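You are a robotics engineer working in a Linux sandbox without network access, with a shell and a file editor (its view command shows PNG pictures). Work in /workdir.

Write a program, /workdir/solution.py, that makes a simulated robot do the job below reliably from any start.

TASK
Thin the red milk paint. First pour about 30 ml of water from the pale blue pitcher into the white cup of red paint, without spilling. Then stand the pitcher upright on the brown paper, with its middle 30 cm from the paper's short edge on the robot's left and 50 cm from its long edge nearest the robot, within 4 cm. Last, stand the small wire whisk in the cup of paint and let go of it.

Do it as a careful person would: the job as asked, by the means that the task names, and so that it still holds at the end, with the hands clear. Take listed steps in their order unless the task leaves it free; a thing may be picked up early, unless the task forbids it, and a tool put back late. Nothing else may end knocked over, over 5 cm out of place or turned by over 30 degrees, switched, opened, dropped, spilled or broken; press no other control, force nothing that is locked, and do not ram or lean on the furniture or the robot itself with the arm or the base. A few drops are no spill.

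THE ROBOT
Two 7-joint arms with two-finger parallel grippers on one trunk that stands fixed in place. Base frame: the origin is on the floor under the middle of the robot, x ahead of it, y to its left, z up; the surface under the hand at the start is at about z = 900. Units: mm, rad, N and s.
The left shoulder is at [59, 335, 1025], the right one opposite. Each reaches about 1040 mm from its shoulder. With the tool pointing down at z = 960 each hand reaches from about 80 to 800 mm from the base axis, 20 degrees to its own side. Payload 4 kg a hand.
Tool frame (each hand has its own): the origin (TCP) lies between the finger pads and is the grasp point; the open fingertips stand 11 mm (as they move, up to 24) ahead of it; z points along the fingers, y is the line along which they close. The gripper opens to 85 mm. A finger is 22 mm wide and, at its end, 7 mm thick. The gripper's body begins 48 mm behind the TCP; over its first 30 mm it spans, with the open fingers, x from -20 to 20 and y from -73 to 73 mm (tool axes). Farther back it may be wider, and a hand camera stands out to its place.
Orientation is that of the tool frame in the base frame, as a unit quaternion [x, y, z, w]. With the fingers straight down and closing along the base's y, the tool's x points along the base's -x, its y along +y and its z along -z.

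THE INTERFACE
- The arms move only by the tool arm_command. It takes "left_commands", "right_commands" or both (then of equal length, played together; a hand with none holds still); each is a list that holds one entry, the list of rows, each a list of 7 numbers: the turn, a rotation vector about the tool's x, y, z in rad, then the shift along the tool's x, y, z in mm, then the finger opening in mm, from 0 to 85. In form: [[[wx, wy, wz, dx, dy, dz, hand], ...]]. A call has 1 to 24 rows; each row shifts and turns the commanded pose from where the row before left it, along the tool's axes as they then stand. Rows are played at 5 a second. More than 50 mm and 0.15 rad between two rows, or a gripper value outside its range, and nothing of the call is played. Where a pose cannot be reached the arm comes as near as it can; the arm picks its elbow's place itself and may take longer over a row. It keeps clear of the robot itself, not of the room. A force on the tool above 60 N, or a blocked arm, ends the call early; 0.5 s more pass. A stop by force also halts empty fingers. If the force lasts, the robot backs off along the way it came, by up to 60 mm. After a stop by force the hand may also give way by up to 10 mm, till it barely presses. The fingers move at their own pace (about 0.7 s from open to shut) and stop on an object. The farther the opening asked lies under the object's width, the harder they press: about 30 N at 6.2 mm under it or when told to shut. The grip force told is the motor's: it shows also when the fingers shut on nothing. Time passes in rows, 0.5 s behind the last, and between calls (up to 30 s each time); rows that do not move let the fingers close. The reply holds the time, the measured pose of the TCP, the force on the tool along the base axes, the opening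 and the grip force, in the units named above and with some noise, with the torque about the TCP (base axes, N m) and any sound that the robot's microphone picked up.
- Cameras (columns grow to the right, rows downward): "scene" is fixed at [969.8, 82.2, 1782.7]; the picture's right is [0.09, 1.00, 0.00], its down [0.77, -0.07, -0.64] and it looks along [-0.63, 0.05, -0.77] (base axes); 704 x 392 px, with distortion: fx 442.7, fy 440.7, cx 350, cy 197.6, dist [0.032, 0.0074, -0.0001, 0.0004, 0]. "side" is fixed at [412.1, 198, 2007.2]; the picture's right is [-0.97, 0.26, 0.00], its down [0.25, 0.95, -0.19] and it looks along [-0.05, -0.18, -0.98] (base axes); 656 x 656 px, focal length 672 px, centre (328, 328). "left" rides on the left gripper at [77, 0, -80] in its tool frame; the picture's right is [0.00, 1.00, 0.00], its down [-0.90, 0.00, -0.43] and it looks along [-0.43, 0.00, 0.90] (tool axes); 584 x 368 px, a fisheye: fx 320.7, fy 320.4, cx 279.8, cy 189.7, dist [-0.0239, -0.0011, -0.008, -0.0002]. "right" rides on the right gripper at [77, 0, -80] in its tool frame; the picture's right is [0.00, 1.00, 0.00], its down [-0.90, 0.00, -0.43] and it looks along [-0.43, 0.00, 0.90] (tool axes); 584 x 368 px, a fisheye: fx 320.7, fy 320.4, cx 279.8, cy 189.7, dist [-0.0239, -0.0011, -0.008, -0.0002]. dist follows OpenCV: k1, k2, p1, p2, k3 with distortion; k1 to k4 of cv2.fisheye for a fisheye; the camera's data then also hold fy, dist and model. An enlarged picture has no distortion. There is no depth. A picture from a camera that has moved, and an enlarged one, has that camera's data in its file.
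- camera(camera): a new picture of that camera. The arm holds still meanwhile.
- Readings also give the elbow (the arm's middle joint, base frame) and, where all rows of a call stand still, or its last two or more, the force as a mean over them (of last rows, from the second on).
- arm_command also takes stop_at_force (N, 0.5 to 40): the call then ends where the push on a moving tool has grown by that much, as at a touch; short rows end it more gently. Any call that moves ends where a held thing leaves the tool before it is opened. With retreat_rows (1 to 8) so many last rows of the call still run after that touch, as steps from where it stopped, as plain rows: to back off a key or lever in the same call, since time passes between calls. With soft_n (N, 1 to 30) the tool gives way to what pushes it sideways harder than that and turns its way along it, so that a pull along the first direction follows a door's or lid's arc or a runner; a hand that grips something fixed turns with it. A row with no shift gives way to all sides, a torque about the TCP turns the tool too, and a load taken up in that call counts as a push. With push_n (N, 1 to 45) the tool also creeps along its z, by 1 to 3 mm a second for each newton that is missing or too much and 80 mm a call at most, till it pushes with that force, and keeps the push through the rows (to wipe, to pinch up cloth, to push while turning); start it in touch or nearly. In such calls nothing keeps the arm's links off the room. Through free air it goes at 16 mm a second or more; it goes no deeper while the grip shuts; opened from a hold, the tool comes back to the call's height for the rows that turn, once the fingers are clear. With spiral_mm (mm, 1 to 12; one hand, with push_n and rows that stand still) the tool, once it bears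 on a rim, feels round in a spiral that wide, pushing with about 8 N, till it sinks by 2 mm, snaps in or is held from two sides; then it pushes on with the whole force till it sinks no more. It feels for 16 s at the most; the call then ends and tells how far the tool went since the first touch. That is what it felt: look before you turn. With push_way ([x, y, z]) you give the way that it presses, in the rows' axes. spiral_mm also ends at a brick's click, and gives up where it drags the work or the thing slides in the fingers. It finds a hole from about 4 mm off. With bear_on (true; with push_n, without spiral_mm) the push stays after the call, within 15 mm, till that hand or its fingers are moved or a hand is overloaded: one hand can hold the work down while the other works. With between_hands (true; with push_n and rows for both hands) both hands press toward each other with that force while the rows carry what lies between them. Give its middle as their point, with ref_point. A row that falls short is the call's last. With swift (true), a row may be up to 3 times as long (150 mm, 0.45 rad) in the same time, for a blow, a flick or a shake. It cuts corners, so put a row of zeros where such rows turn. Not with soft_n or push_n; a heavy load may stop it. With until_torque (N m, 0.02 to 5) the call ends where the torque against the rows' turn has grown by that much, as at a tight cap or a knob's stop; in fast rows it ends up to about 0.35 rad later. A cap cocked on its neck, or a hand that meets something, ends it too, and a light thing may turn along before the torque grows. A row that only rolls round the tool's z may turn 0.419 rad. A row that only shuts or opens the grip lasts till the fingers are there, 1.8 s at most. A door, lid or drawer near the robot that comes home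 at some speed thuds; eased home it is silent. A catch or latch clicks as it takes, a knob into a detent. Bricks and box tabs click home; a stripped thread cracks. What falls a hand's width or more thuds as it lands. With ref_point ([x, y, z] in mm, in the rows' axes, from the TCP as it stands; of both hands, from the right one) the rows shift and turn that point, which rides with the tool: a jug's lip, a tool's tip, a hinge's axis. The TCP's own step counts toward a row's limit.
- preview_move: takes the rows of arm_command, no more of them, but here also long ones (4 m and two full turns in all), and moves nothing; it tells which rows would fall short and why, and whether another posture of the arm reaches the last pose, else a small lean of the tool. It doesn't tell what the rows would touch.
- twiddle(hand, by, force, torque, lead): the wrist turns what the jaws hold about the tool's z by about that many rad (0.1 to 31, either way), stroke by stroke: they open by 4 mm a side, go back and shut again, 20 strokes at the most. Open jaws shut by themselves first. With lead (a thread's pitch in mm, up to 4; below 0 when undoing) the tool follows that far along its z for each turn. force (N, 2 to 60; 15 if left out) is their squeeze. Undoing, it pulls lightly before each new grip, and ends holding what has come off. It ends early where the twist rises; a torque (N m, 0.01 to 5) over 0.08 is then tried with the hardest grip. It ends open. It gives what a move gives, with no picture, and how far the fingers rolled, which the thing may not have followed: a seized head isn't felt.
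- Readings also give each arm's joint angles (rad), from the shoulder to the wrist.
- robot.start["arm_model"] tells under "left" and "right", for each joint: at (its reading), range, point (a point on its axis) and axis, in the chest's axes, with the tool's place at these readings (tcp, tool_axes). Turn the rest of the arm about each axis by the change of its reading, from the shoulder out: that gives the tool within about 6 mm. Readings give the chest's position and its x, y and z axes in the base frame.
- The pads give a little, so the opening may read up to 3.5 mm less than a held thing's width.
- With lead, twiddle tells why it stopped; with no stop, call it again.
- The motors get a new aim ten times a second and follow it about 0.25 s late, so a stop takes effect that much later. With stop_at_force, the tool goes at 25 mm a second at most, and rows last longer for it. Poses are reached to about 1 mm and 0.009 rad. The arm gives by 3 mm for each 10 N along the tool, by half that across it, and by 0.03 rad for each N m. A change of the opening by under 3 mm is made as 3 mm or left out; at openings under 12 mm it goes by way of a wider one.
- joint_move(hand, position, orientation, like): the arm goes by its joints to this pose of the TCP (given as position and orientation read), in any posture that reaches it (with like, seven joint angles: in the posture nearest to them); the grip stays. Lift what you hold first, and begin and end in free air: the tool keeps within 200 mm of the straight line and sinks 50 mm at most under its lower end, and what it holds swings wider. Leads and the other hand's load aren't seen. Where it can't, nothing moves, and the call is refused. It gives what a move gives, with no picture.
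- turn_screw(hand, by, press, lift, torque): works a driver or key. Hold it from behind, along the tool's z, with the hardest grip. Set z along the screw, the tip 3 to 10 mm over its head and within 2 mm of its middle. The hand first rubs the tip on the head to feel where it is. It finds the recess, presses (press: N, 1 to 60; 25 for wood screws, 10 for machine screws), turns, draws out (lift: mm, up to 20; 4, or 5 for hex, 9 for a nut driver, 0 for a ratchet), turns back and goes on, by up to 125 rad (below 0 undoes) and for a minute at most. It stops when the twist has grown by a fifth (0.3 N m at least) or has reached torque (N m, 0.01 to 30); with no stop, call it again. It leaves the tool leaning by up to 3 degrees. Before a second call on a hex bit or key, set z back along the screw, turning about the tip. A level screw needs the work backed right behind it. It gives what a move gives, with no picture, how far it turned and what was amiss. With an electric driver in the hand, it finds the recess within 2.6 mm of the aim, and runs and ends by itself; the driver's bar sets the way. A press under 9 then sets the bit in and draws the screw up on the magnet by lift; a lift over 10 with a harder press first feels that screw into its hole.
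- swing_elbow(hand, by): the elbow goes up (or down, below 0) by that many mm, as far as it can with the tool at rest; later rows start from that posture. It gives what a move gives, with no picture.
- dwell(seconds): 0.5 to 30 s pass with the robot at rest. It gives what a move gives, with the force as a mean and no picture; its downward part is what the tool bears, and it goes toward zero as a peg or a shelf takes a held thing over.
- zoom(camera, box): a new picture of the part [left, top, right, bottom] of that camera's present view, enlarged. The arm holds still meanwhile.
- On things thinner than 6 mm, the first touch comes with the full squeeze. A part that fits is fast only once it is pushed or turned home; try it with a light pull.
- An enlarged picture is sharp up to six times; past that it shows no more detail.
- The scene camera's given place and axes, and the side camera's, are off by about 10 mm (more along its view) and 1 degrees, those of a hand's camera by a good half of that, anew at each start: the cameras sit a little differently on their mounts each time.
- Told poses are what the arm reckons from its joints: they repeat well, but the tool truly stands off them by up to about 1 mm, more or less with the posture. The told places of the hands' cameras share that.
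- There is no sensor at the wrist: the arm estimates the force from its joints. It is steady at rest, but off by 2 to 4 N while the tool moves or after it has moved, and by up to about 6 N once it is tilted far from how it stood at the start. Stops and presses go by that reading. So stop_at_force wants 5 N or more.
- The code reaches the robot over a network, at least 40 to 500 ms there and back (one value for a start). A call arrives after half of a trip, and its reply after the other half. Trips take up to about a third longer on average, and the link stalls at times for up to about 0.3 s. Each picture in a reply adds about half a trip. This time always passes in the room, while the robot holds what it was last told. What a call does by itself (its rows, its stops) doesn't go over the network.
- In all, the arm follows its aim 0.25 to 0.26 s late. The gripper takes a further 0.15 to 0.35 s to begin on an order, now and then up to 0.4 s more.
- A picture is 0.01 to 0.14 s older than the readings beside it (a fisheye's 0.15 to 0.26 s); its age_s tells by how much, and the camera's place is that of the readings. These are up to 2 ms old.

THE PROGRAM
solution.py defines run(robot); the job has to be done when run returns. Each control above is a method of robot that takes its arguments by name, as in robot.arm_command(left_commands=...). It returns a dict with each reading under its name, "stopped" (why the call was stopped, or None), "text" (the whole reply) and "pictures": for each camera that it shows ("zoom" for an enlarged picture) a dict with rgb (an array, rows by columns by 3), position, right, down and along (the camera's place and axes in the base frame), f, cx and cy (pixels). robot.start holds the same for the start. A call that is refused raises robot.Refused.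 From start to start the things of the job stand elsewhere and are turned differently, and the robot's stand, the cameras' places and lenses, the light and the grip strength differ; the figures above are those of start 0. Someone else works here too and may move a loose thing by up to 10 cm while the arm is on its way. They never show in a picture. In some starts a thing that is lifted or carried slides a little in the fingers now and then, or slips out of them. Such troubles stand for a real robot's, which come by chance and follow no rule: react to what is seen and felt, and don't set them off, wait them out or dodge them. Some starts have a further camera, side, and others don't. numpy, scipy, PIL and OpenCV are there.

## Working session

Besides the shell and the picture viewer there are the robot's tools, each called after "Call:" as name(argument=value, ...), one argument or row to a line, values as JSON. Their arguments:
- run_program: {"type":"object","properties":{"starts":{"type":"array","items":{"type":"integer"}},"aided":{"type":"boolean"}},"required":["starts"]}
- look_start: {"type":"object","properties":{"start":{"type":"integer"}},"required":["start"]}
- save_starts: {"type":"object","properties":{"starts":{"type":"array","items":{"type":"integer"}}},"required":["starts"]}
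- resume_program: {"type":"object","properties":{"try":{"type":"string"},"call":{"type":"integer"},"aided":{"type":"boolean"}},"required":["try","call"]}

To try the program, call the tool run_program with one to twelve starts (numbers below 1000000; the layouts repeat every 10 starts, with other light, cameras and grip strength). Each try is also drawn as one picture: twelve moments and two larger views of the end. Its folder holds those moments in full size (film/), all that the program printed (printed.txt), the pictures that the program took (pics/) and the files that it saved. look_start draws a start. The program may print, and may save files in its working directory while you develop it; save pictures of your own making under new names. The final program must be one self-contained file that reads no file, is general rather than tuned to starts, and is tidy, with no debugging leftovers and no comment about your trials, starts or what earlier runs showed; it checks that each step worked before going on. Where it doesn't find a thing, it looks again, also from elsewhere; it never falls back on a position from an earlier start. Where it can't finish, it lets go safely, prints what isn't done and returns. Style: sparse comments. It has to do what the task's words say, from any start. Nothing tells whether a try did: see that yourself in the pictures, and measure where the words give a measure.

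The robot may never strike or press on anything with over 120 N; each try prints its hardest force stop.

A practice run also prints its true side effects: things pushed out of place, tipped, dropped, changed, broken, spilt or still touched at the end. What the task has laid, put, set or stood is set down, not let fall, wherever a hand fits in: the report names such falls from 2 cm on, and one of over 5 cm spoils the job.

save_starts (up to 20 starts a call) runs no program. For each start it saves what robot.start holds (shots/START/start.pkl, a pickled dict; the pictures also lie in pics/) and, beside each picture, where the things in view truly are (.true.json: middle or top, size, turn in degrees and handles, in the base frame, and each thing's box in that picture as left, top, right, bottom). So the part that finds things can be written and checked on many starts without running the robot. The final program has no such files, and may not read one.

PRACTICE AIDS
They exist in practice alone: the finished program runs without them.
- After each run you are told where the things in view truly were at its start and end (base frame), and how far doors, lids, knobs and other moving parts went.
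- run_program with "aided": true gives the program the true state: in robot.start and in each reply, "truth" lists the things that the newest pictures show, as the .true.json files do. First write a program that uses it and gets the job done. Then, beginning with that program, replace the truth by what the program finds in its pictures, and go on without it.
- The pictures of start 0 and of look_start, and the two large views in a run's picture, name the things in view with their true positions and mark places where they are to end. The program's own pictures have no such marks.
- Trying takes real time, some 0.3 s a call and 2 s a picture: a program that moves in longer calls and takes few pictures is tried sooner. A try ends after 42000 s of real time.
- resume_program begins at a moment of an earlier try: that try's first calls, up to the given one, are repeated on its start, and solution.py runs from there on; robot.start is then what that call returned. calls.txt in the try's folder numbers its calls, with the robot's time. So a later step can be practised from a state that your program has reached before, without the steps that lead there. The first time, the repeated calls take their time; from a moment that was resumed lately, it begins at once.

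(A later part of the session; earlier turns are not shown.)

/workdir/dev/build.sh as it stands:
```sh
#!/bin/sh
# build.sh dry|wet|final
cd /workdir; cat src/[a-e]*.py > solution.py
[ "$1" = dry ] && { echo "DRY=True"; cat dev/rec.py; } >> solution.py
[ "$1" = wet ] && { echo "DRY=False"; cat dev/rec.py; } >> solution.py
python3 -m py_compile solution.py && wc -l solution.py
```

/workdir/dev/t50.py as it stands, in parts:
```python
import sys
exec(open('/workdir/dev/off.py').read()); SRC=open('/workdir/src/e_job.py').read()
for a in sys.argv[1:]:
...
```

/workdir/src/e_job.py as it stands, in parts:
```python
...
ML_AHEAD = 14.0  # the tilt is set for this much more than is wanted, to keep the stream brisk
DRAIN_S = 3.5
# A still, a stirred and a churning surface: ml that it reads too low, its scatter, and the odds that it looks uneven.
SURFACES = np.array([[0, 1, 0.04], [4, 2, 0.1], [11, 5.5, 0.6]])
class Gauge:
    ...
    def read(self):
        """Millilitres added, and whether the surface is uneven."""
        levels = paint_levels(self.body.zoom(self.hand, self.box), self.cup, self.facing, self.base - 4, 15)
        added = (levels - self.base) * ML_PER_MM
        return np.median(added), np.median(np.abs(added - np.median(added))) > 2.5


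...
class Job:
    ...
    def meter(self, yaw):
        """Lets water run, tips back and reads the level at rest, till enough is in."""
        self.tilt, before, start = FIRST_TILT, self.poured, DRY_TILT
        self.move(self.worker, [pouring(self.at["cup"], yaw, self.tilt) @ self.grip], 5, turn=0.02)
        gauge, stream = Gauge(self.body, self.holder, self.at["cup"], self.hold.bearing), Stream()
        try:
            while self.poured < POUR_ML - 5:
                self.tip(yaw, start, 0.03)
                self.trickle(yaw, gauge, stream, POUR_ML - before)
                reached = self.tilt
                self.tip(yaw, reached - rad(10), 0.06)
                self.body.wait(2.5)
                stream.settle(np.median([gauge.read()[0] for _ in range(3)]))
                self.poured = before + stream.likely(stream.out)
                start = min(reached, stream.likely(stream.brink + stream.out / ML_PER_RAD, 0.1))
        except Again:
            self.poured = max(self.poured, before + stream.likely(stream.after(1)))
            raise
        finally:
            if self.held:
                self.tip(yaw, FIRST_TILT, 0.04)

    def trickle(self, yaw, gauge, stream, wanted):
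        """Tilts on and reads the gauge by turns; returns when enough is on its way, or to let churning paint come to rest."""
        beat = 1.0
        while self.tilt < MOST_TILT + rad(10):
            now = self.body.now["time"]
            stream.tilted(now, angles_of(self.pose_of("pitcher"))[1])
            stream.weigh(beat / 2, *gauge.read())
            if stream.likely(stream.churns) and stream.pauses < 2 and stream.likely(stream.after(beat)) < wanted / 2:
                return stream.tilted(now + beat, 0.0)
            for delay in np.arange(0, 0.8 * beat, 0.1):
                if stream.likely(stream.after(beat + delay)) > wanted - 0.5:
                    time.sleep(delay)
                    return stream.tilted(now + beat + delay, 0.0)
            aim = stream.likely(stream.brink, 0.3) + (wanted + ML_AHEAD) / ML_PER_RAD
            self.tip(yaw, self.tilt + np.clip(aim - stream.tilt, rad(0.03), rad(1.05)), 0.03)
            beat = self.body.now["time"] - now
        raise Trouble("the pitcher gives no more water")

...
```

View /workdir/dev/strips.png

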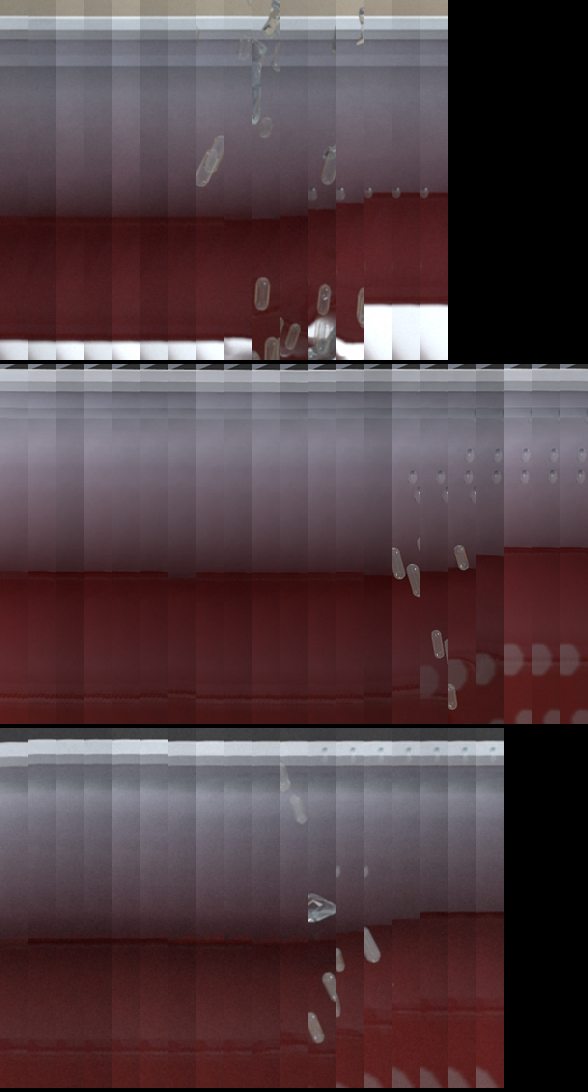

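```bash
cd /workdir; python3 - <<'E'
p='src/e_job.py'; s=open(p).read()
assert s.count('wanted - 0.5')==1 and s.count('POUR_ML - 5')==1
s=s.replace('wanted - 0.5','wanted - ML_LATE').replace('POUR_ML - 5','POUR_ML - 6')
s=s.replace('DRAIN_S = 3.5\n','ML_LATE = 2.0  # what still runs out as the pitcher is tipped back\nDRAIN_S = 3.5\n')
open(p,'w').write(s)
E
timeout 500 python3 dev/t50.py | cut -c1-110; sh dev/build.sh final; cp solution.py old/solution_final_c.py; diff old/solution_final_b.py solution.py; md5sum solution.py
```

```text
0.06 0 [24.6 25.7 28.3 33.2 57.8] out25-35 0.01 out20-40 0.01 awake 6.4 pics 17 pours 1.17
0.15 0 [24.8 25.3 28.9 34.1 45.1] out25-35 0.01 out20-40 0.01 awake 6.9 pics 17 pours 1.17
0.3 0 [23.4 25.  28.6 34.9 38.1] out25-35 0.04 out20-40 0.00 awake 8.1 pics 15 pours 1.09
0.5 0 [23.3 25.8 30.5 38.1 46.2] out25-35 0.15 out20-40 0.03 awake 9.4 pics 15 pours 1.08
0.06 1 [23.3 25.2 27.9 36.2 46.8] out25-35 0.07 out20-40 0.03 awake 11.1 pics 20 pours 1.85
0.15 1 [24.  25.1 28.2 38.3 47.8] out25-35 0.09 out20-40 0.02 awake 12.6 pics 20 pours 1.83
0.3 1 [23.7 25.5 29.1 34.9 48.2] out25-35 0.05 out20-40 0.04 awake 15.2 pics 19 pours 1.85
0.5 1 [24.3 25.7 30.2 40.  70.7] out25-35 0.13 out20-40 0.05 awake 19.2 pics 18 pours 1.86
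0.06 2 [24.5 25.3 27.8 31.5 34.5] out25-35 0.00 out20-40 0.00 awake 16.3 pics 21 pours 1.92
0.15 2 [24.4 25.3 28.9 32.8 37.1] out25-35 0.01 out20-40 0.00 awake 18.6 pics 20 pours 1.86
0.3 2 [23.1 25.1 28.4 33.5 47.8] out25-35 0.05 out20-40 0.02 awake 23.3 pics 19 pours 1.92
0.5 2 [23.6 26.1 29.7 36.1 44.4] out25-35 0.07 out20-40 0.02 awake 28.2 pics 19 pours 1.80
1694 solution.py
1096a1097
> ML_LATE = 2.0  # what still runs out as the pitcher is tipped back
1575c1576
<             while self.poured < POUR_ML - 5:
---
>             while self.poured < POUR_ML - 6:
1601c1602
<                 if stream.likely(stream.after(beat + delay)) > wanted - 0.5:
---
>                 if stream.likely(stream.after(beat + delay)) > wanted - ML_LATE:
679b445543728454c02c78a2307d0933  solution.py
```

```bash
cd /workdir && md5sum solution.py old/solution_final_c.py old/solution_final_b.py && diff solution.py old/solution_final_b.py; wc -l solution.py; cat dev/sum2.sh
```

```text
679b445543728454c02c78a2307d0933  solution.py
679b445543728454c02c78a2307d0933  old/solution_final_c.py
9fb201a5335d4265ae03466837f71fd7  old/solution_final_b.py
1097d1096
< ML_LATE = 2.0  # what still runs out as the pitcher is tipped back
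1576c1575
<             while self.poured < POUR_ML - 6:
---
>             while self.poured < POUR_ML - 5:
1602c1601
<                 if stream.likely(stream.after(beat + delay)) > wanted - ML_LATE:
---
>                 if stream.likely(stream.after(beat + delay)) > wanted - 0.5:
1694 solution.py
#!/bin/sh
cd /workdir; for D in runs/$1*; do O=$D/out.txt; echo "== ${D#*start} $(grep -h -E ' press ' $O | tr -s ' ' | cut -c1-50 | tr '\n' '|')"; grep gauge $O | awk '{printf "%s/%s ", $4,$6; r[NR]=$NF; t[NR]=$1} END{for(i=2;i<=NR;i++){x=(r[i]-r[i-1])/(t[i]-t[i-1]); if(x>m)m=x}; printf " dt %.1f", t[NR-1]-t[NR-2]}' | tail -c ${2:-150}; echo; grep -h -E "SETTLE|FINAL|again|end real|Stopped|Could|whisk share|SOUND|REFUSED|Error" $O | tr -s ' ' | sed 's/None//g; s/Trying again: //' | cut -c1-60 | tr '\n' '|'; echo; done
```

Call:
run_program(
  starts=[190,191,192,193,194,195,196,197,198,199],
  aided=false,
)

```text
start 190: the program ran to its end; ended at 237 s after 127 calls; force stops 0; side effects: none; picture: runs/050_start190/film.png
truly, at the start (base frame, mm): pale blue pitcher middle [627.0, 249.0, 978.0], turned 99.0 degrees; paint cup middle [358.0, -216.0, 938.0], turned -148.0 degrees; papered table top top [540.0, -350.0, 900.0], turned -90.0 degrees; mini whisk middle [316.0, -49.0, 912.0], turned -6.0 degrees; white mixing cup middle [280.0, 545.0, 938.0], turned -90.0 degrees; kitchen scale tare button middle [238.0, 679.0, 919.0], slid to -0.0 (shut 0.0, open 2.0); bottle cap middle [326.0, 273.0, 1030.0], turned -28.0 degrees; powder spoon middle [475.0, 650.0, 909.0], turned -87.0 degrees; two-inch paint brush middle [405.0, 7.0, 907.0], turned 4.0 degrees; kitchen scale middle [320.0, 740.0, 909.0], turned -86.0 degrees; yellow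 mixing cup middle [580.0, 550.0, 938.0], turned -90.0 degrees; bonding agent bottle middle [326.0, 273.0, 967.0], turned -28.0 degrees; kraft paper sheet middle [534.0, -366.0, 900.0], its own corners [[172.0, 361.0, 900.0], [165.0, -1089.0, 900.0], [887.0, -1094.0, 900.0], [888.0, 385.0, 900.0]], 100% lying open; powder tub middle [590.0, 760.0, 943.0], turned -55.0 degrees; mixer switch middle [424.0, 872.0, 933.0], slid to 0.0 (shut 0.0, open 12.0); cordless paint mixer middle [423.0, 872.0, 915.0], turned -90.0 degrees
truly, at the end (base frame, mm): pale blue pitcher middle [661.0, 74.0, 978.0], turned 171.0 degrees; paint cup middle [358.0, -216.0, 938.0], turned -148.0 degrees; papered table top top [540.0, -350.0, 900.0], turned -90.0 degrees; mini whisk middle [381.0, -210.0, 960.0], turned -165.0 degrees; bottle cap middle [326.0, 272.0, 1030.0], turned -28.0 degrees; bonding agent bottle middle [326.0, 272.0, 967.0], turned -28.0 degrees; white mixing cup middle [280.0, 545.0, 938.0], turned -90.0 degrees; half-painted board middle [504.0, -475.0, 910.0], turned -21.0 degrees; used measuring scoop middle [356.0, 181.0, 918.0], turned -90.0 degrees; kraft paper sheet middle [534.0, -366.0, 900.0], its own corners [[172.0, 360.0, 900.0], [165.0, -1089.0, 900.0], [887.0, -1094.0, 900.0], [888.0, 385.0, 900.0]], 100% lying open; kitchen scale tare button middle [238.0, 679.0, 919.0], slid to -0.0 (shut 0.0, open 2.0); powder spoon middle [475.0, 650.0, 909.0], turned -87.0 degrees; yellow mixing cup middle [580.0, 550.0, 938.0], turned -90.0 degrees
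truly, parts that move: kitchen scale tare button slides from 0 (shut) to 2 (open) mm: -0 at the start, -0 to -0 on the way, -0 at the end; mixer switch slides from 0 (shut) to 12 (open) mm: 0 at the start, 0 to 0 on the way, 0 at the end
Done, with about 29 ml poured.

start 191: the program ran to its end; ended at 282 s after 131 calls; force stops 0; side effects: none; picture: runs/050_start191/film.png
truly, at the start (base frame, mm): pale blue pitcher middle [510.0, 370.0, 978.0], turned 89.0 degrees; paint cup middle [502.0, -71.0, 938.0], turned -75.0 degrees; papered table top top [540.0, -300.0, 900.0], turned -90.0 degrees; mini whisk middle [316.0, 1.0, 912.0], turned -6.0 degrees; white mixing cup middle [280.0, 595.0, 938.0], turned -90.0 degrees; kitchen scale tare button middle [238.0, 729.0, 919.0], slid to -0.0 (shut 0.0, open 2.0); two-inch paint brush middle [405.0, 57.0, 907.0], turned 4.0 degrees; bottle cap middle [326.0, 323.0, 1030.0], turned -28.0 degrees; kitchen scale middle [320.0, 790.0, 909.0], turned -86.0 degrees; powder spoon middle [475.0, 700.0, 909.0], turned -87.0 degrees; bonding agent bottle middle [326.0, 323.0, 967.0], turned -28.0 degrees; yellow mixing cup middle [580.0, 600.0, 938.0], turned -90.0 degrees; kraft paper sheet middle [534.0, -316.0, 900.0], its own corners [[172.0, 411.0, 900.0], [165.0, -1039.0, 900.0], [887.0, -1044.0, 900.0], [888.0, 435.0, 900.0]], 100% lying open; used measuring scoop middle [356.0, 231.0, 918.0], turned -90.0 degrees; mixer switch middle [424.0, 922.0, 933.0], slid to 0.0 (shut 0.0, open 12.0); cordless paint mixer middle [423.0, 922.0, 915.0], turned -90.0 degrees
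truly, at the end (base frame, mm): pale blue pitcher middle [663.0, 118.0, 978.0], turned 173.0 degrees; paint cup middle [501.0, -71.0, 938.0], turned -75.0 degrees; papered table top top [540.0, -300.0, 900.0], turned -90.0 degrees; mini whisk middle [525.0, -61.0, 960.0], turned -146.0 degrees; bottle cap middle [326.0, 323.0, 1030.0], turned -28.0 degrees; bonding agent bottle middle [326.0, 323.0, 967.0], turned -28.0 degrees; white mixing cup middle [280.0, 595.0, 938.0], turned -90.0 degrees; used measuring scoop middle [356.0, 231.0, 918.0], turned -90.0 degrees; half-painted board middle [504.0, -425.0, 910.0], turned -21.0 degrees; kraft paper sheet middle [534.0, -316.0, 900.0], its own corners [[172.0, 410.0, 900.0], [165.0, -1039.0, 900.0], [887.0, -1044.0, 900.0], [888.0, 435.0, 900.0]], 100% lying open; wax lump middle [339.0, -697.0, 906.0], turned -90.0 degrees
truly, parts that move: kitchen scale tare button slides from 0 (shut) to 2 (open) mm: -0 at the start, -0 to -0 on the way, -0 at the end; mixer switch slides from 0 (shut) to 12 (open) mm: 0 at the start, 0 to 0 on the way, 0 at the end
Done, with about 33 ml poured.

start 192: the program ran to its end; ended at 238 s after 138 calls; force stops 0; side effects: none; picture: runs/050_start192/film.png
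truly, at the start (base frame, mm): pale blue pitcher middle [535.0, 141.0, 978.0], turned -105.0 degrees; paint cup middle [521.0, -184.0, 938.0], turned 108.0 degrees; papered table top top [540.0, -400.0, 900.0], turned -90.0 degrees; mini whisk middle [316.0, -99.0, 912.0], turned -6.0 degrees; bottle cap middle [326.0, 223.0, 1030.0], turned -28.0 degrees; bonding agent bottle middle [326.0, 223.0, 967.0], turned -28.0 degrees; used measuring scoop middle [356.0, 131.0, 918.0], turned -90.0 degrees; two-inch paint brush middle [405.0, -43.0, 907.0], turned 4.0 degrees; kraft paper sheet middle [534.0, -416.0, 900.0], its own corners [[172.0, 311.0, 900.0], [165.0, -1139.0, 900.0], [887.0, -1144.0, 900.0], [888.0, 335.0, 900.0]], 100% lying open; half-painted board middle [504.0, -524.0, 910.0], turned -21.0 degrees
truly, at the end (base frame, mm): pale blue pitcher middle [658.0, 30.0, 978.0], turned -130.0 degrees; paint cup middle [518.0, -182.0, 938.0], turned 108.0 degrees; papered table top top [540.0, -400.0, 900.0], turned -90.0 degrees; mini whisk middle [542.0, -180.0, 960.0], turned -176.0 degrees; bottle cap middle [325.0, 222.0, 1030.0], turned -28.0 degrees; white mixing cup middle [280.0, 495.0, 938.0], turned -90.0 degrees; bonding agent bottle middle [325.0, 222.0, 967.0], turned -28.0 degrees; kitchen scale tare button middle [238.0, 629.0, 919.0], slid to -0.0 (shut 0.0, open 2.0); half-painted board middle [504.0, -524.0, 910.0], turned -21.0 degrees; powder spoon middle [475.0, 600.0, 909.0], turned -87.0 degrees; kraft paper sheet middle [534.0, -416.0, 900.0], its own corners [[171.0, 310.0, 900.0], [166.0, -1140.0, 900.0], [888.0, -1144.0, 900.0], [887.0, 336.0, 900.0]], 100% lying open; yellow mixing cup middle [580.0, 500.0, 938.0], turned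 -90.0 degrees; kitchen scale middle [320.0, 690.0, 909.0], turned -86.0 degrees; used measuring scoop middle [355.0, 130.0, 918.0], turned -90.0 degrees
truly, parts that move: kitchen scale tare button slides from 0 (shut) to 2 (open) mm: -0 at the start, -0 to -0 on the way, -0 at the end
Done, with about 29 ml poured.

start 193: the program ran to its end; ended at 329 s after 162 calls; force stops 0; side effects: none; picture: runs/050_start193/film.png
truly, at the start (base frame, mm): pale blue pitcher middle [673.0, 237.0, 978.0], turned -136.0 degrees; paint cup middle [195.0, -198.0, 938.0], turned 92.0 degrees; papered table top top [540.0, -400.0, 900.0], turned -90.0 degrees; mini whisk middle [316.0, -99.0, 912.0], turned -6.0 degrees; white mixing cup middle [280.0, 495.0, 938.0], turned -90.0 degrees; kitchen scale tare button middle [238.0, 629.0, 919.0], slid to -0.0 (shut 0.0, open 2.0); powder spoon middle [475.0, 600.0, 909.0], turned -87.0 degrees; kitchen scale middle [320.0, 690.0, 909.0], turned -86.0 degrees; bottle cap middle [326.0, 223.0, 1030.0], turned -28.0 degrees; yellow mixing cup middle [580.0, 500.0, 938.0], turned -90.0 degrees; mixer switch middle [424.0, 822.0, 933.0], slid to 0.0 (shut 0.0, open 12.0); bonding agent bottle middle [326.0, 223.0, 967.0], turned -28.0 degrees; powder tub middle [590.0, 710.0, 943.0], turned -55.0 degrees; two-inch paint brush middle [405.0, -43.0, 907.0], turned 4.0 degrees; cordless paint mixer middle [423.0, 822.0, 915.0], turned -90.0 degrees
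truly, at the end (base frame, mm): pale blue pitcher middle [598.0, -19.0, 978.0], turned 6.0 degrees; paint cup middle [194.0, -198.0, 938.0], turned 92.0 degrees; papered table top top [540.0, -400.0, 900.0], turned -90.0 degrees; mini whisk middle [170.0, -194.0, 960.0], turned -3.0 degrees; bottle cap middle [326.0, 223.0, 1030.0], turned -28.0 degrees; white mixing cup middle [280.0, 495.0, 938.0], turned -90.0 degrees; bonding agent bottle middle [326.0, 223.0, 967.0], turned -28.0 degrees; kitchen scale tare button middle [238.0, 629.0, 919.0], slid to -0.0 (shut 0.0, open 2.0); half-painted board middle [504.0, -524.0, 910.0], turned -21.0 degrees; powder spoon middle [475.0, 600.0, 909.0], turned -87.0 degrees; kraft paper sheet middle [534.0, -416.0, 900.0], its own corners [[172.0, 311.0, 900.0], [165.0, -1139.0, 900.0], [887.0, -1144.0, 900.0], [888.0, 335.0, 900.0]], 100% lying open; yellow mixing cup middle [580.0, 500.0, 938.0], turned -90.0 degrees; kitchen scale middle [320.0, 690.0, 909.0], turned -86.0 degrees; used measuring scoop middle [356.0, 131.0, 918.0], turned -90.0 degrees
truly, parts that move: kitchen scale tare button slides from 0 (shut) to 2 (open) mm: -0 at the start, -0 to -0 on the way, -0 at the end; mixer switch slides from 0 (shut) to 12 (open) mm: 0 at the start, 0 to 0 on the way, 0 at the end
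Done, with about 25 ml poured.

start 194: the program ran to its end; ended at 255 s after 129 calls; force stops 0; side effects: none; picture: runs/050_start194/film.png
truly, at the start (base frame, mm): pale blue pitcher middle [568.0, 288.0, 978.0], turned 160.0 degrees; paint cup middle [498.0, -144.0, 938.0], turned 154.0 degrees; papered table top top [540.0, -300.0, 900.0], turned -90.0 degrees; mini whisk middle [316.0, 1.0, 912.0], turned -6.0 degrees; white mixing cup middle [280.0, 595.0, 938.0], turned -90.0 degrees; bottle cap middle [326.0, 323.0, 1030.0], turned -28.0 degrees; kitchen scale tare button middle [238.0, 729.0, 919.0], slid to -0.0 (shut 0.0, open 2.0); two-inch paint brush middle [405.0, 57.0, 907.0], turned 4.0 degrees; powder spoon middle [475.0, 700.0, 909.0], turned -87.0 degrees; kitchen scale middle [320.0, 790.0, 909.0], turned -86.0 degrees; bonding agent bottle middle [326.0, 323.0, 967.0], turned -28.0 degrees; yellow mixing cup middle [580.0, 600.0, 938.0], turned -90.0 degrees; kraft paper sheet middle [534.0, -316.0, 900.0], its own corners [[172.0, 411.0, 900.0], [165.0, -1039.0, 900.0], [887.0, -1044.0, 900.0], [888.0, 435.0, 900.0]], 100% lying open; used measuring scoop middle [356.0, 231.0, 918.0], turned -90.0 degrees; mixer switch middle [424.0, 922.0, 933.0], slid to 0.0 (shut 0.0, open 12.0); powder tub middle [590.0, 810.0, 943.0], turned -55.0 degrees
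truly, at the end (base frame, mm): pale blue pitcher middle [662.0, 118.0, 978.0], turned 161.0 degrees; paint cup middle [499.0, -144.0, 938.0], turned 154.0 degrees; papered table top top [540.0, -300.0, 900.0], turned -90.0 degrees; mini whisk middle [524.0, -145.0, 960.0], turned -179.0 degrees; bottle cap middle [324.0, 321.0, 1030.0], turned -28.0 degrees; bonding agent bottle middle [324.0, 321.0, 967.0], turned -28.0 degrees; used measuring scoop middle [355.0, 229.0, 918.0], turned -90.0 degrees; half-painted board middle [504.0, -425.0, 910.0], turned -21.0 degrees; kraft paper sheet middle [534.0, -317.0, 900.0], its own corners [[170.0, 408.0, 900.0], [166.0, -1040.0, 900.0], [888.0, -1044.0, 900.0], [886.0, 436.0, 900.0]], 100% lying open; wax lump middle [340.0, -698.0, 906.0], turned -90.0 degrees
truly, parts that move: kitchen scale tare button slides from 0 (shut) to 2 (open) mm: -0 at the start, -0 to -0 on the way, -0 at the end; mixer switch slides from 0 (shut) to 12 (open) mm: 0 at the start, 0 to 0 on the way, 0 at the end
Done, with about 31 ml poured.

start 195: the program ran to its end; ended at 299 s after 128 calls; force stops 0; side effects: none; picture: runs/050_start195/film.png
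truly, at the start (base frame, mm): pale blue pitcher middle [552.0, 197.0, 978.0], turned 75.0 degrees; paint cup middle [357.0, -229.0, 938.0], turned -89.0 degrees; papered table top top [540.0, -350.0, 900.0], turned -90.0 degrees; mini whisk middle [316.0, -49.0, 912.0], turned -6.0 degrees; bottle cap middle [326.0, 273.0, 1030.0], turned -28.0 degrees; used measuring scoop middle [356.0, 181.0, 918.0], turned -90.0 degrees; bonding agent bottle middle [326.0, 273.0, 967.0], turned -28.0 degrees; two-inch paint brush middle [405.0, 7.0, 907.0], turned 4.0 degrees; kraft paper sheet middle [534.0, -366.0, 900.0], its own corners [[172.0, 361.0, 900.0], [165.0, -1089.0, 900.0], [887.0, -1094.0, 900.0], [888.0, 385.0, 900.0]], 100% lying open; half-painted board middle [504.0, -474.0, 910.0], turned -21.0 degrees
truly, at the end (base frame, mm): pale blue pitcher middle [661.0, 73.0, 978.0], turned 172.0 degrees; paint cup middle [356.0, -229.0, 938.0], turned -88.0 degrees; papered table top top [540.0, -350.0, 900.0], turned -90.0 degrees; mini whisk middle [379.0, -219.0, 960.0], turned -150.0 degrees; bottle cap middle [326.0, 273.0, 1030.0], turned -28.0 degrees; bonding agent bottle middle [326.0, 273.0, 967.0], turned -28.0 degrees; white mixing cup middle [280.0, 545.0, 938.0], turned -90.0 degrees; half-painted board middle [504.0, -474.0, 910.0], turned -21.0 degrees; used measuring scoop middle [356.0, 181.0, 918.0], turned -90.0 degrees; kraft paper sheet middle [534.0, -366.0, 900.0], its own corners [[172.0, 361.0, 900.0], [165.0, -1089.0, 900.0], [887.0, -1094.0, 900.0], [888.0, 385.0, 900.0]], 100% lying open; kitchen scale tare button middle [238.0, 679.0, 919.0], slid to -0.0 (shut 0.0, open 2.0)
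truly, parts that move: kitchen scale tare button slides from 0 (shut) to 2 (open) mm: -0 at the start, -0 to -0 on the way, -0 at the end
Done, with about 28 ml poured.

start 196: the program ran to its end; ended at 355 s after 160 calls; force stops 0; side effects: none; picture: runs/050_start196/film.png
truly, at the start (base frame, mm): pale blue pitcher middle [621.0, 328.0, 978.0], turned 39.0 degrees; paint cup middle [225.0, -186.0, 938.0], turned -66.0 degrees; papered table top top [540.0, -350.0, 900.0], turned -90.0 degrees; mini whisk middle [316.0, -49.0, 912.0], turned -6.0 degrees; white mixing cup middle [280.0, 545.0, 938.0], turned -90.0 degrees; kitchen scale tare button middle [238.0, 679.0, 919.0], slid to -0.0 (shut 0.0, open 2.0); two-inch paint brush middle [405.0, 7.0, 907.0], turned 4.0 degrees; bottle cap middle [326.0, 273.0, 1030.0], turned -28.0 degrees; kitchen scale middle [320.0, 740.0, 909.0], turned -86.0 degrees; powder spoon middle [475.0, 650.0, 909.0], turned -87.0 degrees; yellow mixing cup middle [580.0, 550.0, 938.0], turned -90.0 degrees; bonding agent bottle middle [326.0, 273.0, 967.0], turned -28.0 degrees; kraft paper sheet middle [534.0, -366.0, 900.0], its own corners [[172.0, 361.0, 900.0], [165.0, -1089.0, 900.0], [887.0, -1094.0, 900.0], [888.0, 385.0, 900.0]], 100% lying open; used measuring scoop middle [356.0, 181.0, 918.0], turned -90.0 degrees; mixer switch middle [424.0, 872.0, 933.0], slid to 0.0 (shut 0.0, open 12.0); powder tub middle [590.0, 760.0, 943.0], turned -55.0 degrees
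truly, at the end (base frame, mm): pale blue pitcher middle [647.0, 74.0, 978.0], turned 27.0 degrees; paint cup middle [225.0, -186.0, 938.0], turned -66.0 degrees; papered table top top [540.0, -350.0, 900.0], turned -90.0 degrees; mini whisk middle [201.0, -190.0, 960.0], turned 15.0 degrees; bottle cap middle [326.0, 273.0, 1030.0], turned -28.0 degrees; bonding agent bottle middle [326.0, 273.0, 967.0], turned -28.0 degrees; white mixing cup middle [280.0, 545.0, 938.0], turned -90.0 degrees; half-painted board middle [504.0, -475.0, 910.0], turned -21.0 degrees; used measuring scoop middle [356.0, 181.0, 918.0], turned -90.0 degrees; kraft paper sheet middle [534.0, -366.0, 900.0], its own corners [[172.0, 361.0, 900.0], [165.0, -1089.0, 900.0], [887.0, -1094.0, 900.0], [888.0, 385.0, 900.0]], 100% lying open; kitchen scale tare button middle [238.0, 679.0, 919.0], slid to -0.0 (shut 0.0, open 2.0); powder spoon middle [475.0, 650.0, 909.0], turned -87.0 degrees; yellow mixing cup middle [580.0, 550.0, 938.0], turned -90.0 degrees
truly, parts that move: kitchen scale tare button slides from 0 (shut) to 2 (open) mm: -0 at the start, -0 to -0 on the way, -0 at the end; mixer switch slides from 0 (shut) to 12 (open) mm: 0 at the start, 0 to 0 on the way, 0 at the end
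Done, with about 32 ml poured.

start 197: the program ran to its end; ended at 503 s after 250 calls; force stops 0; side effects: none; picture: runs/050_start197/film.png
truly, at the start (base frame, mm): pale blue pitcher middle [745.0, 215.0, 978.0], turned -170.0 degrees; paint cup middle [247.0, -120.0, 938.0], turned 138.0 degrees; papered table top top [590.0, -300.0, 900.0], turned -90.0 degrees; mini whisk middle [366.0, 1.0, 912.0], turned -6.0 degrees; white mixing cup middle [330.0, 595.0, 938.0], turned -90.0 degrees; kitchen scale tare button middle [288.0, 729.0, 919.0], slid to -0.0 (shut 0.0, open 2.0); bottle cap middle [376.0, 323.0, 1030.0], turned -28.0 degrees; two-inch paint brush middle [455.0, 57.0, 907.0], turned 4.0 degrees; kitchen scale middle [370.0, 790.0, 909.0], turned -86.0 degrees; bonding agent bottle middle [376.0, 323.0, 967.0], turned -28.0 degrees; powder spoon middle [525.0, 700.0, 909.0], turned -87.0 degrees; yellow mixing cup middle [630.0, 600.0, 938.0], turned -90.0 degrees; kraft paper sheet middle [584.0, -316.0, 900.0], its own corners [[222.0, 411.0, 900.0], [215.0, -1039.0, 900.0], [937.0, -1044.0, 900.0], [938.0, 435.0, 900.0]], 100% lying open; used measuring scoop middle [406.0, 231.0, 918.0], turned -90.0 degrees
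truly, at the end (base frame, mm): pale blue pitcher middle [698.0, 123.0, 978.0], turned 173.0 degrees; paint cup middle [246.0, -120.0, 938.0], turned 137.0 degrees; papered table top top [590.0, -300.0, 900.0], turned -90.0 degrees; mini whisk middle [222.0, -118.0, 960.0], turned -3.0 degrees; bottle cap middle [375.0, 323.0, 1030.0], turned -28.0 degrees; bonding agent bottle middle [375.0, 323.0, 967.0], turned -28.0 degrees; white mixing cup middle [330.0, 595.0, 938.0], turned -90.0 degrees; used measuring scoop middle [406.0, 231.0, 918.0], turned -90.0 degrees; half-painted board middle [554.0, -424.0, 910.0], turned -21.0 degrees; wax lump middle [389.0, -697.0, 906.0], turned -90.0 degrees; kitchen scale tare button middle [288.0, 729.0, 919.0], slid to -0.0 (shut 0.0, open 2.0)
truly, parts that move: kitchen scale tare button slides from 0 (shut) to 2 (open) mm: -0 at the start, -0 to -0 on the way, -0 at the end
Trying again: found no way on with the pitcher.
Trying again: found no way on with the pitcher.
Trying again: found no way on with the pitcher.
Trying again: found no way on with the pitcher.
Trying again: the pitcher was out of reach.
Done, with about 31 ml poured.

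start 198: the program ran to its end; ended at 388 s after 189 calls; force stops 0; side effects: spilled 5 ml, which were soaked up; picture: runs/050_start198/film.png
truly, at the start (base frame, mm): pale blue pitcher middle [647.0, 269.0, 978.0], turned -70.0 degrees; paint cup middle [291.0, -153.0, 938.0], turned 99.0 degrees; papered table top top [540.0, -300.0, 900.0], turned -90.0 degrees; mini whisk middle [316.0, 1.0, 912.0], turned -6.0 degrees; white mixing cup middle [280.0, 595.0, 938.0], turned -90.0 degrees; bottle cap middle [326.0, 323.0, 1030.0], turned -28.0 degrees; kitchen scale tare button middle [238.0, 729.0, 919.0], slid to -0.0 (shut 0.0, open 2.0); powder spoon middle [475.0, 700.0, 909.0], turned -87.0 degrees; bonding agent bottle middle [326.0, 323.0, 967.0], turned -28.0 degrees; kitchen scale middle [320.0, 790.0, 909.0], turned -86.0 degrees; two-inch paint brush middle [405.0, 57.0, 907.0], turned 4.0 degrees; yellow mixing cup middle [580.0, 600.0, 938.0], turned -90.0 degrees; kraft paper sheet middle [534.0, -316.0, 900.0], its own corners [[172.0, 411.0, 900.0], [165.0, -1039.0, 900.0], [887.0, -1044.0, 900.0], [888.0, 435.0, 900.0]], 100% lying open; half-painted board middle [504.0, -425.0, 910.0], turned -21.0 degrees; used measuring scoop middle [356.0, 231.0, 918.0], turned -90.0 degrees; mixer switch middle [424.0, 922.0, 933.0], slid to 0.0 (shut 0.0, open 12.0)
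truly, at the end (base frame, mm): pale blue pitcher middle [650.0, 115.0, 978.0], turned 43.0 degrees; paint cup middle [290.0, -153.0, 938.0], turned 99.0 degrees; papered table top top [540.0, -300.0, 900.0], turned -90.0 degrees; mini whisk middle [266.0, -149.0, 960.0], turned -16.0 degrees; bottle cap middle [326.0, 322.0, 1030.0], turned -28.0 degrees; bonding agent bottle middle [326.0, 322.0, 967.0], turned -28.0 degrees; white mixing cup middle [280.0, 595.0, 938.0], turned -90.0 degrees; used measuring scoop middle [356.0, 231.0, 918.0], turned -90.0 degrees; half-painted board middle [504.0, -425.0, 910.0], turned -21.0 degrees; kraft paper sheet middle [534.0, -316.0, 900.0], its own corners [[172.0, 411.0, 900.0], [165.0, -1039.0, 900.0], [887.0, -1044.0, 900.0], [888.0, 435.0, 900.0]], 100% lying open; wax lump middle [339.0, -697.0, 906.0], turned -90.0 degrees
truly, parts that move: kitchen scale tare button slides from 0 (shut) to 2 (open) mm: -0 at the start, -0 to -0 on the way, -0 at the end; mixer switch slides from 0 (shut) to 12 (open) mm: 0 at the start, 0 to 0 on the way, 0 at the end
Trying again: the pitcher is not in the hand.
Done, with about 28 ml poured.

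start 199: the program ran to its end; ended at 224 s after 130 calls; force stops 0; side effects: none; picture: runs/050_start199/film.png
truly, at the start (base frame, mm): pale blue pitcher middle [562.0, 248.0, 978.0], turned -61.0 degrees; paint cup middle [524.0, -175.0, 938.0], turned -102.0 degrees; papered table top top [540.0, -400.0, 900.0], turned -90.0 degrees; mini whisk middle [316.0, -99.0, 912.0], turned -6.0 degrees; white mixing cup middle [280.0, 495.0, 938.0], turned -90.0 degrees; kitchen scale tare button middle [238.0, 629.0, 919.0], slid to -0.0 (shut 0.0, open 2.0); kitchen scale middle [320.0, 690.0, 909.0], turned -86.0 degrees; powder spoon middle [475.0, 600.0, 909.0], turned -87.0 degrees; yellow mixing cup middle [580.0, 500.0, 938.0], turned -90.0 degrees; bottle cap middle [326.0, 223.0, 1030.0], turned -28.0 degrees; two-inch paint brush middle [405.0, -43.0, 907.0], turned 4.0 degrees; mixer switch middle [424.0, 822.0, 933.0], slid to 0.0 (shut 0.0, open 12.0); cordless paint mixer middle [423.0, 822.0, 915.0], turned -90.0 degrees; powder tub middle [590.0, 710.0, 943.0], turned -55.0 degrees; bonding agent bottle middle [326.0, 223.0, 967.0], turned -28.0 degrees; kraft paper sheet middle [534.0, -416.0, 900.0], its own corners [[172.0, 311.0, 900.0], [165.0, -1139.0, 900.0], [887.0, -1144.0, 900.0], [888.0, 335.0, 900.0]], 100% lying open
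truly, at the end (base frame, mm): pale blue pitcher middle [663.0, 25.0, 978.0], turned -168.0 degrees; paint cup middle [524.0, -173.0, 938.0], turned -102.0 degrees; papered table top top [540.0, -400.0, 900.0], turned -90.0 degrees; mini whisk middle [549.0, -172.0, 960.0], turned 179.0 degrees; bottle cap middle [326.0, 222.0, 1030.0], turned -28.0 degrees; white mixing cup middle [280.0, 495.0, 938.0], turned -90.0 degrees; bonding agent bottle middle [326.0, 222.0, 967.0], turned -28.0 degrees; kitchen scale tare button middle [238.0, 629.0, 919.0], slid to -0.0 (shut 0.0, open 2.0); half-painted board middle [504.0, -525.0, 910.0], turned -21.0 degrees; powder spoon middle [475.0, 600.0, 909.0], turned -87.0 degrees; kraft paper sheet middle [534.0, -416.0, 900.0], its own corners [[172.0, 310.0, 900.0], [165.0, -1139.0, 900.0], [887.0, -1144.0, 900.0], [888.0, 335.0, 900.0]], 100% lying open; yellow mixing cup middle [580.0, 500.0, 938.0], turned -90.0 degrees; kitchen scale middle [320.0, 690.0, 909.0], turned -86.0 degrees; used measuring scoop middle [356.0, 131.0, 918.0], turned -90.0 degrees
truly, parts that move: kitchen scale tare button slides from 0 (shut) to 2 (open) mm: -0 at the start, -0 to -0 on the way, -0 at the end; mixer switch slides from 0 (shut) to 12 (open) mm: 0 at the start, 0 to 0 on the way, 0 at the end
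Done, with about 28 ml poured.
```

```bash
cd /workdir; cat runs/050_start193/calls.txt | cut -c1-170 | tail -90; ls runs/050_start193 runs/050_start193/pics | head -150
```

```text
73 189.7 s arm_command
74 191.3 s arm_command
75 193.5 s arm_command
76 195.3 s arm_command
77 195.7 s camera
78 197.7 s arm_command
79 201.8 s arm_command
80 202.2 s camera
81 207.0 s arm_command
82 207.3 s camera
83 211.6 s arm_command
84 212.0 s camera
85 213.9 s arm_command
86 214.3 s camera
87 214.8 s zoom
88 218.2 s arm_command
89 218.6 s zoom
90 219.8 s arm_command
91 220.2 s zoom
92 221.4 s arm_command
93 221.8 s zoom
94 223.0 s arm_command
95 223.3 s zoom
96 224.6 s arm_command
97 224.9 s zoom
98 226.1 s arm_command
99 226.5 s zoom
100 227.7 s arm_command
101 228.1 s zoom
102 229.3 s arm_command
103 229.7 s zoom
104 230.9 s arm_command
105 231.2 s zoom
106 232.5 s arm_command
107 232.8 s zoom
108 234.0 s arm_command
109 234.4 s zoom
110 235.6 s arm_command
111 236.0 s zoom
112 237.2 s arm_command
113 237.6 s zoom
114 238.8 s arm_command
115 239.1 s zoom
116 240.5 s arm_command
117 240.8 s zoom
118 242.1 s arm_command
119 242.4 s zoom
120 243.6 s arm_command
121 244.0 s zoom
122 245.2 s arm_command
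123 245.6 s zoom
124 246.8 s arm_command
125 247.2 s zoom
126 248.8 s arm_command
127 252.1 s dwell
128 252.5 s zoom
129 253.0 s zoom
130 253.5 s zoom
131 257.0 s arm_command
132 261.1 s arm_command
133 261.4 s camera
134 266.0 s arm_command
135 266.3 s camera
136 271.5 s arm_command
137 271.8 s camera
138 274.2 s arm_command
139 277.4 s arm_command
140 279.8 s arm_command
141 281.5 s arm_command
142 282.7 s arm_command
143 283.1 s camera
144 284.5 s arm_command
145 290.9 s joint_move
146 293.1 s arm_command
147 294.5 s arm_command
148 294.9 s camera
149 296.6 s arm_command
150 296.9 s camera
151 300.0 s arm_command
152 301.6 s arm_command
153 303.7 s arm_command
154 305.5 s arm_command
155 310.1 s arm_command
156 313.5 s arm_command
157 317.1 s arm_command
158 319.2 s arm_command
159 321.2 s arm_command
160 321.6 s camera
161 325.6 s joint_move
162 329.3 s joint_move
runs/050_start193:
calls.txt
film
film.png
pics
printed.txt
solution.py

runs/050_start193/pics:
000_left.json
000_left.png
000_right.json
000_right.png
000_scene.json
000_scene.png
000_side.json
000_side.png
004_left.json
004_left.png
006_left.json
006_left.png
009_left.json
009_left.png
011_left.json
011_left.png
017_right.json
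017_right.png
019_right.json
019_right.png
022_right.json
022_right.png
024_right.json
024_right.png
027_right.json
027_right.png
033_left.json
033_left.png
036_left.json
036_left.png
042_left.json
042_left.png
047_left.json
047_left.png
050_left.json
050_left.png
052_left.json
052_left.png
060_left.json
060_left.png
068_right.json
068_right.png
070_right.json
070_right.png
089_left.json
089_left.png
091_left.json
091_left.png
097_left.json
097_left.png
101_left.json
101_left.png
103_left.json
103_left.png
105_left.json
105_left.png
108_right.json
108_right.png
109_zoom.json
109_zoom.png
111_zoom.json
111_zoom.png
113_zoom.json
113_zoom.png
115_zoom.json
115_zoom.png
117_zoom.json
117_zoom.png
119_zoom.json
119_zoom.png
122_zoom.json
122_zoom.png
124_zoom.json
124_zoom.png
126_zoom.json
126_zoom.png
128_zoom.json
128_zoom.png
130_zoom.json
130_zoom.png
132_zoom.json
132_zoom.png
134_zoom.json
134_zoom.png
136_zoom.json
136_zoom.png
139_zoom.json
139_zoom.png
141_zoom.json
141_zoom.png
143_zoom.json
143_zoom.png
145_zoom.json
145_zoom.png
147_zoom.json
147_zoom.png
149_zoom.json
149_zoom.png
153_zoom.json
153_zoom.png
154_zoom.json
154_zoom.png
155_zoom.json
155_zoom.png
158_left.json
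158_left.png
161_left.json
161_left.png
163_left.json
163_left.png
170_left.json
170_left.png
175_left.json
175_left.png
178_left.json
178_left.png
189_left.json
189_left.png
```

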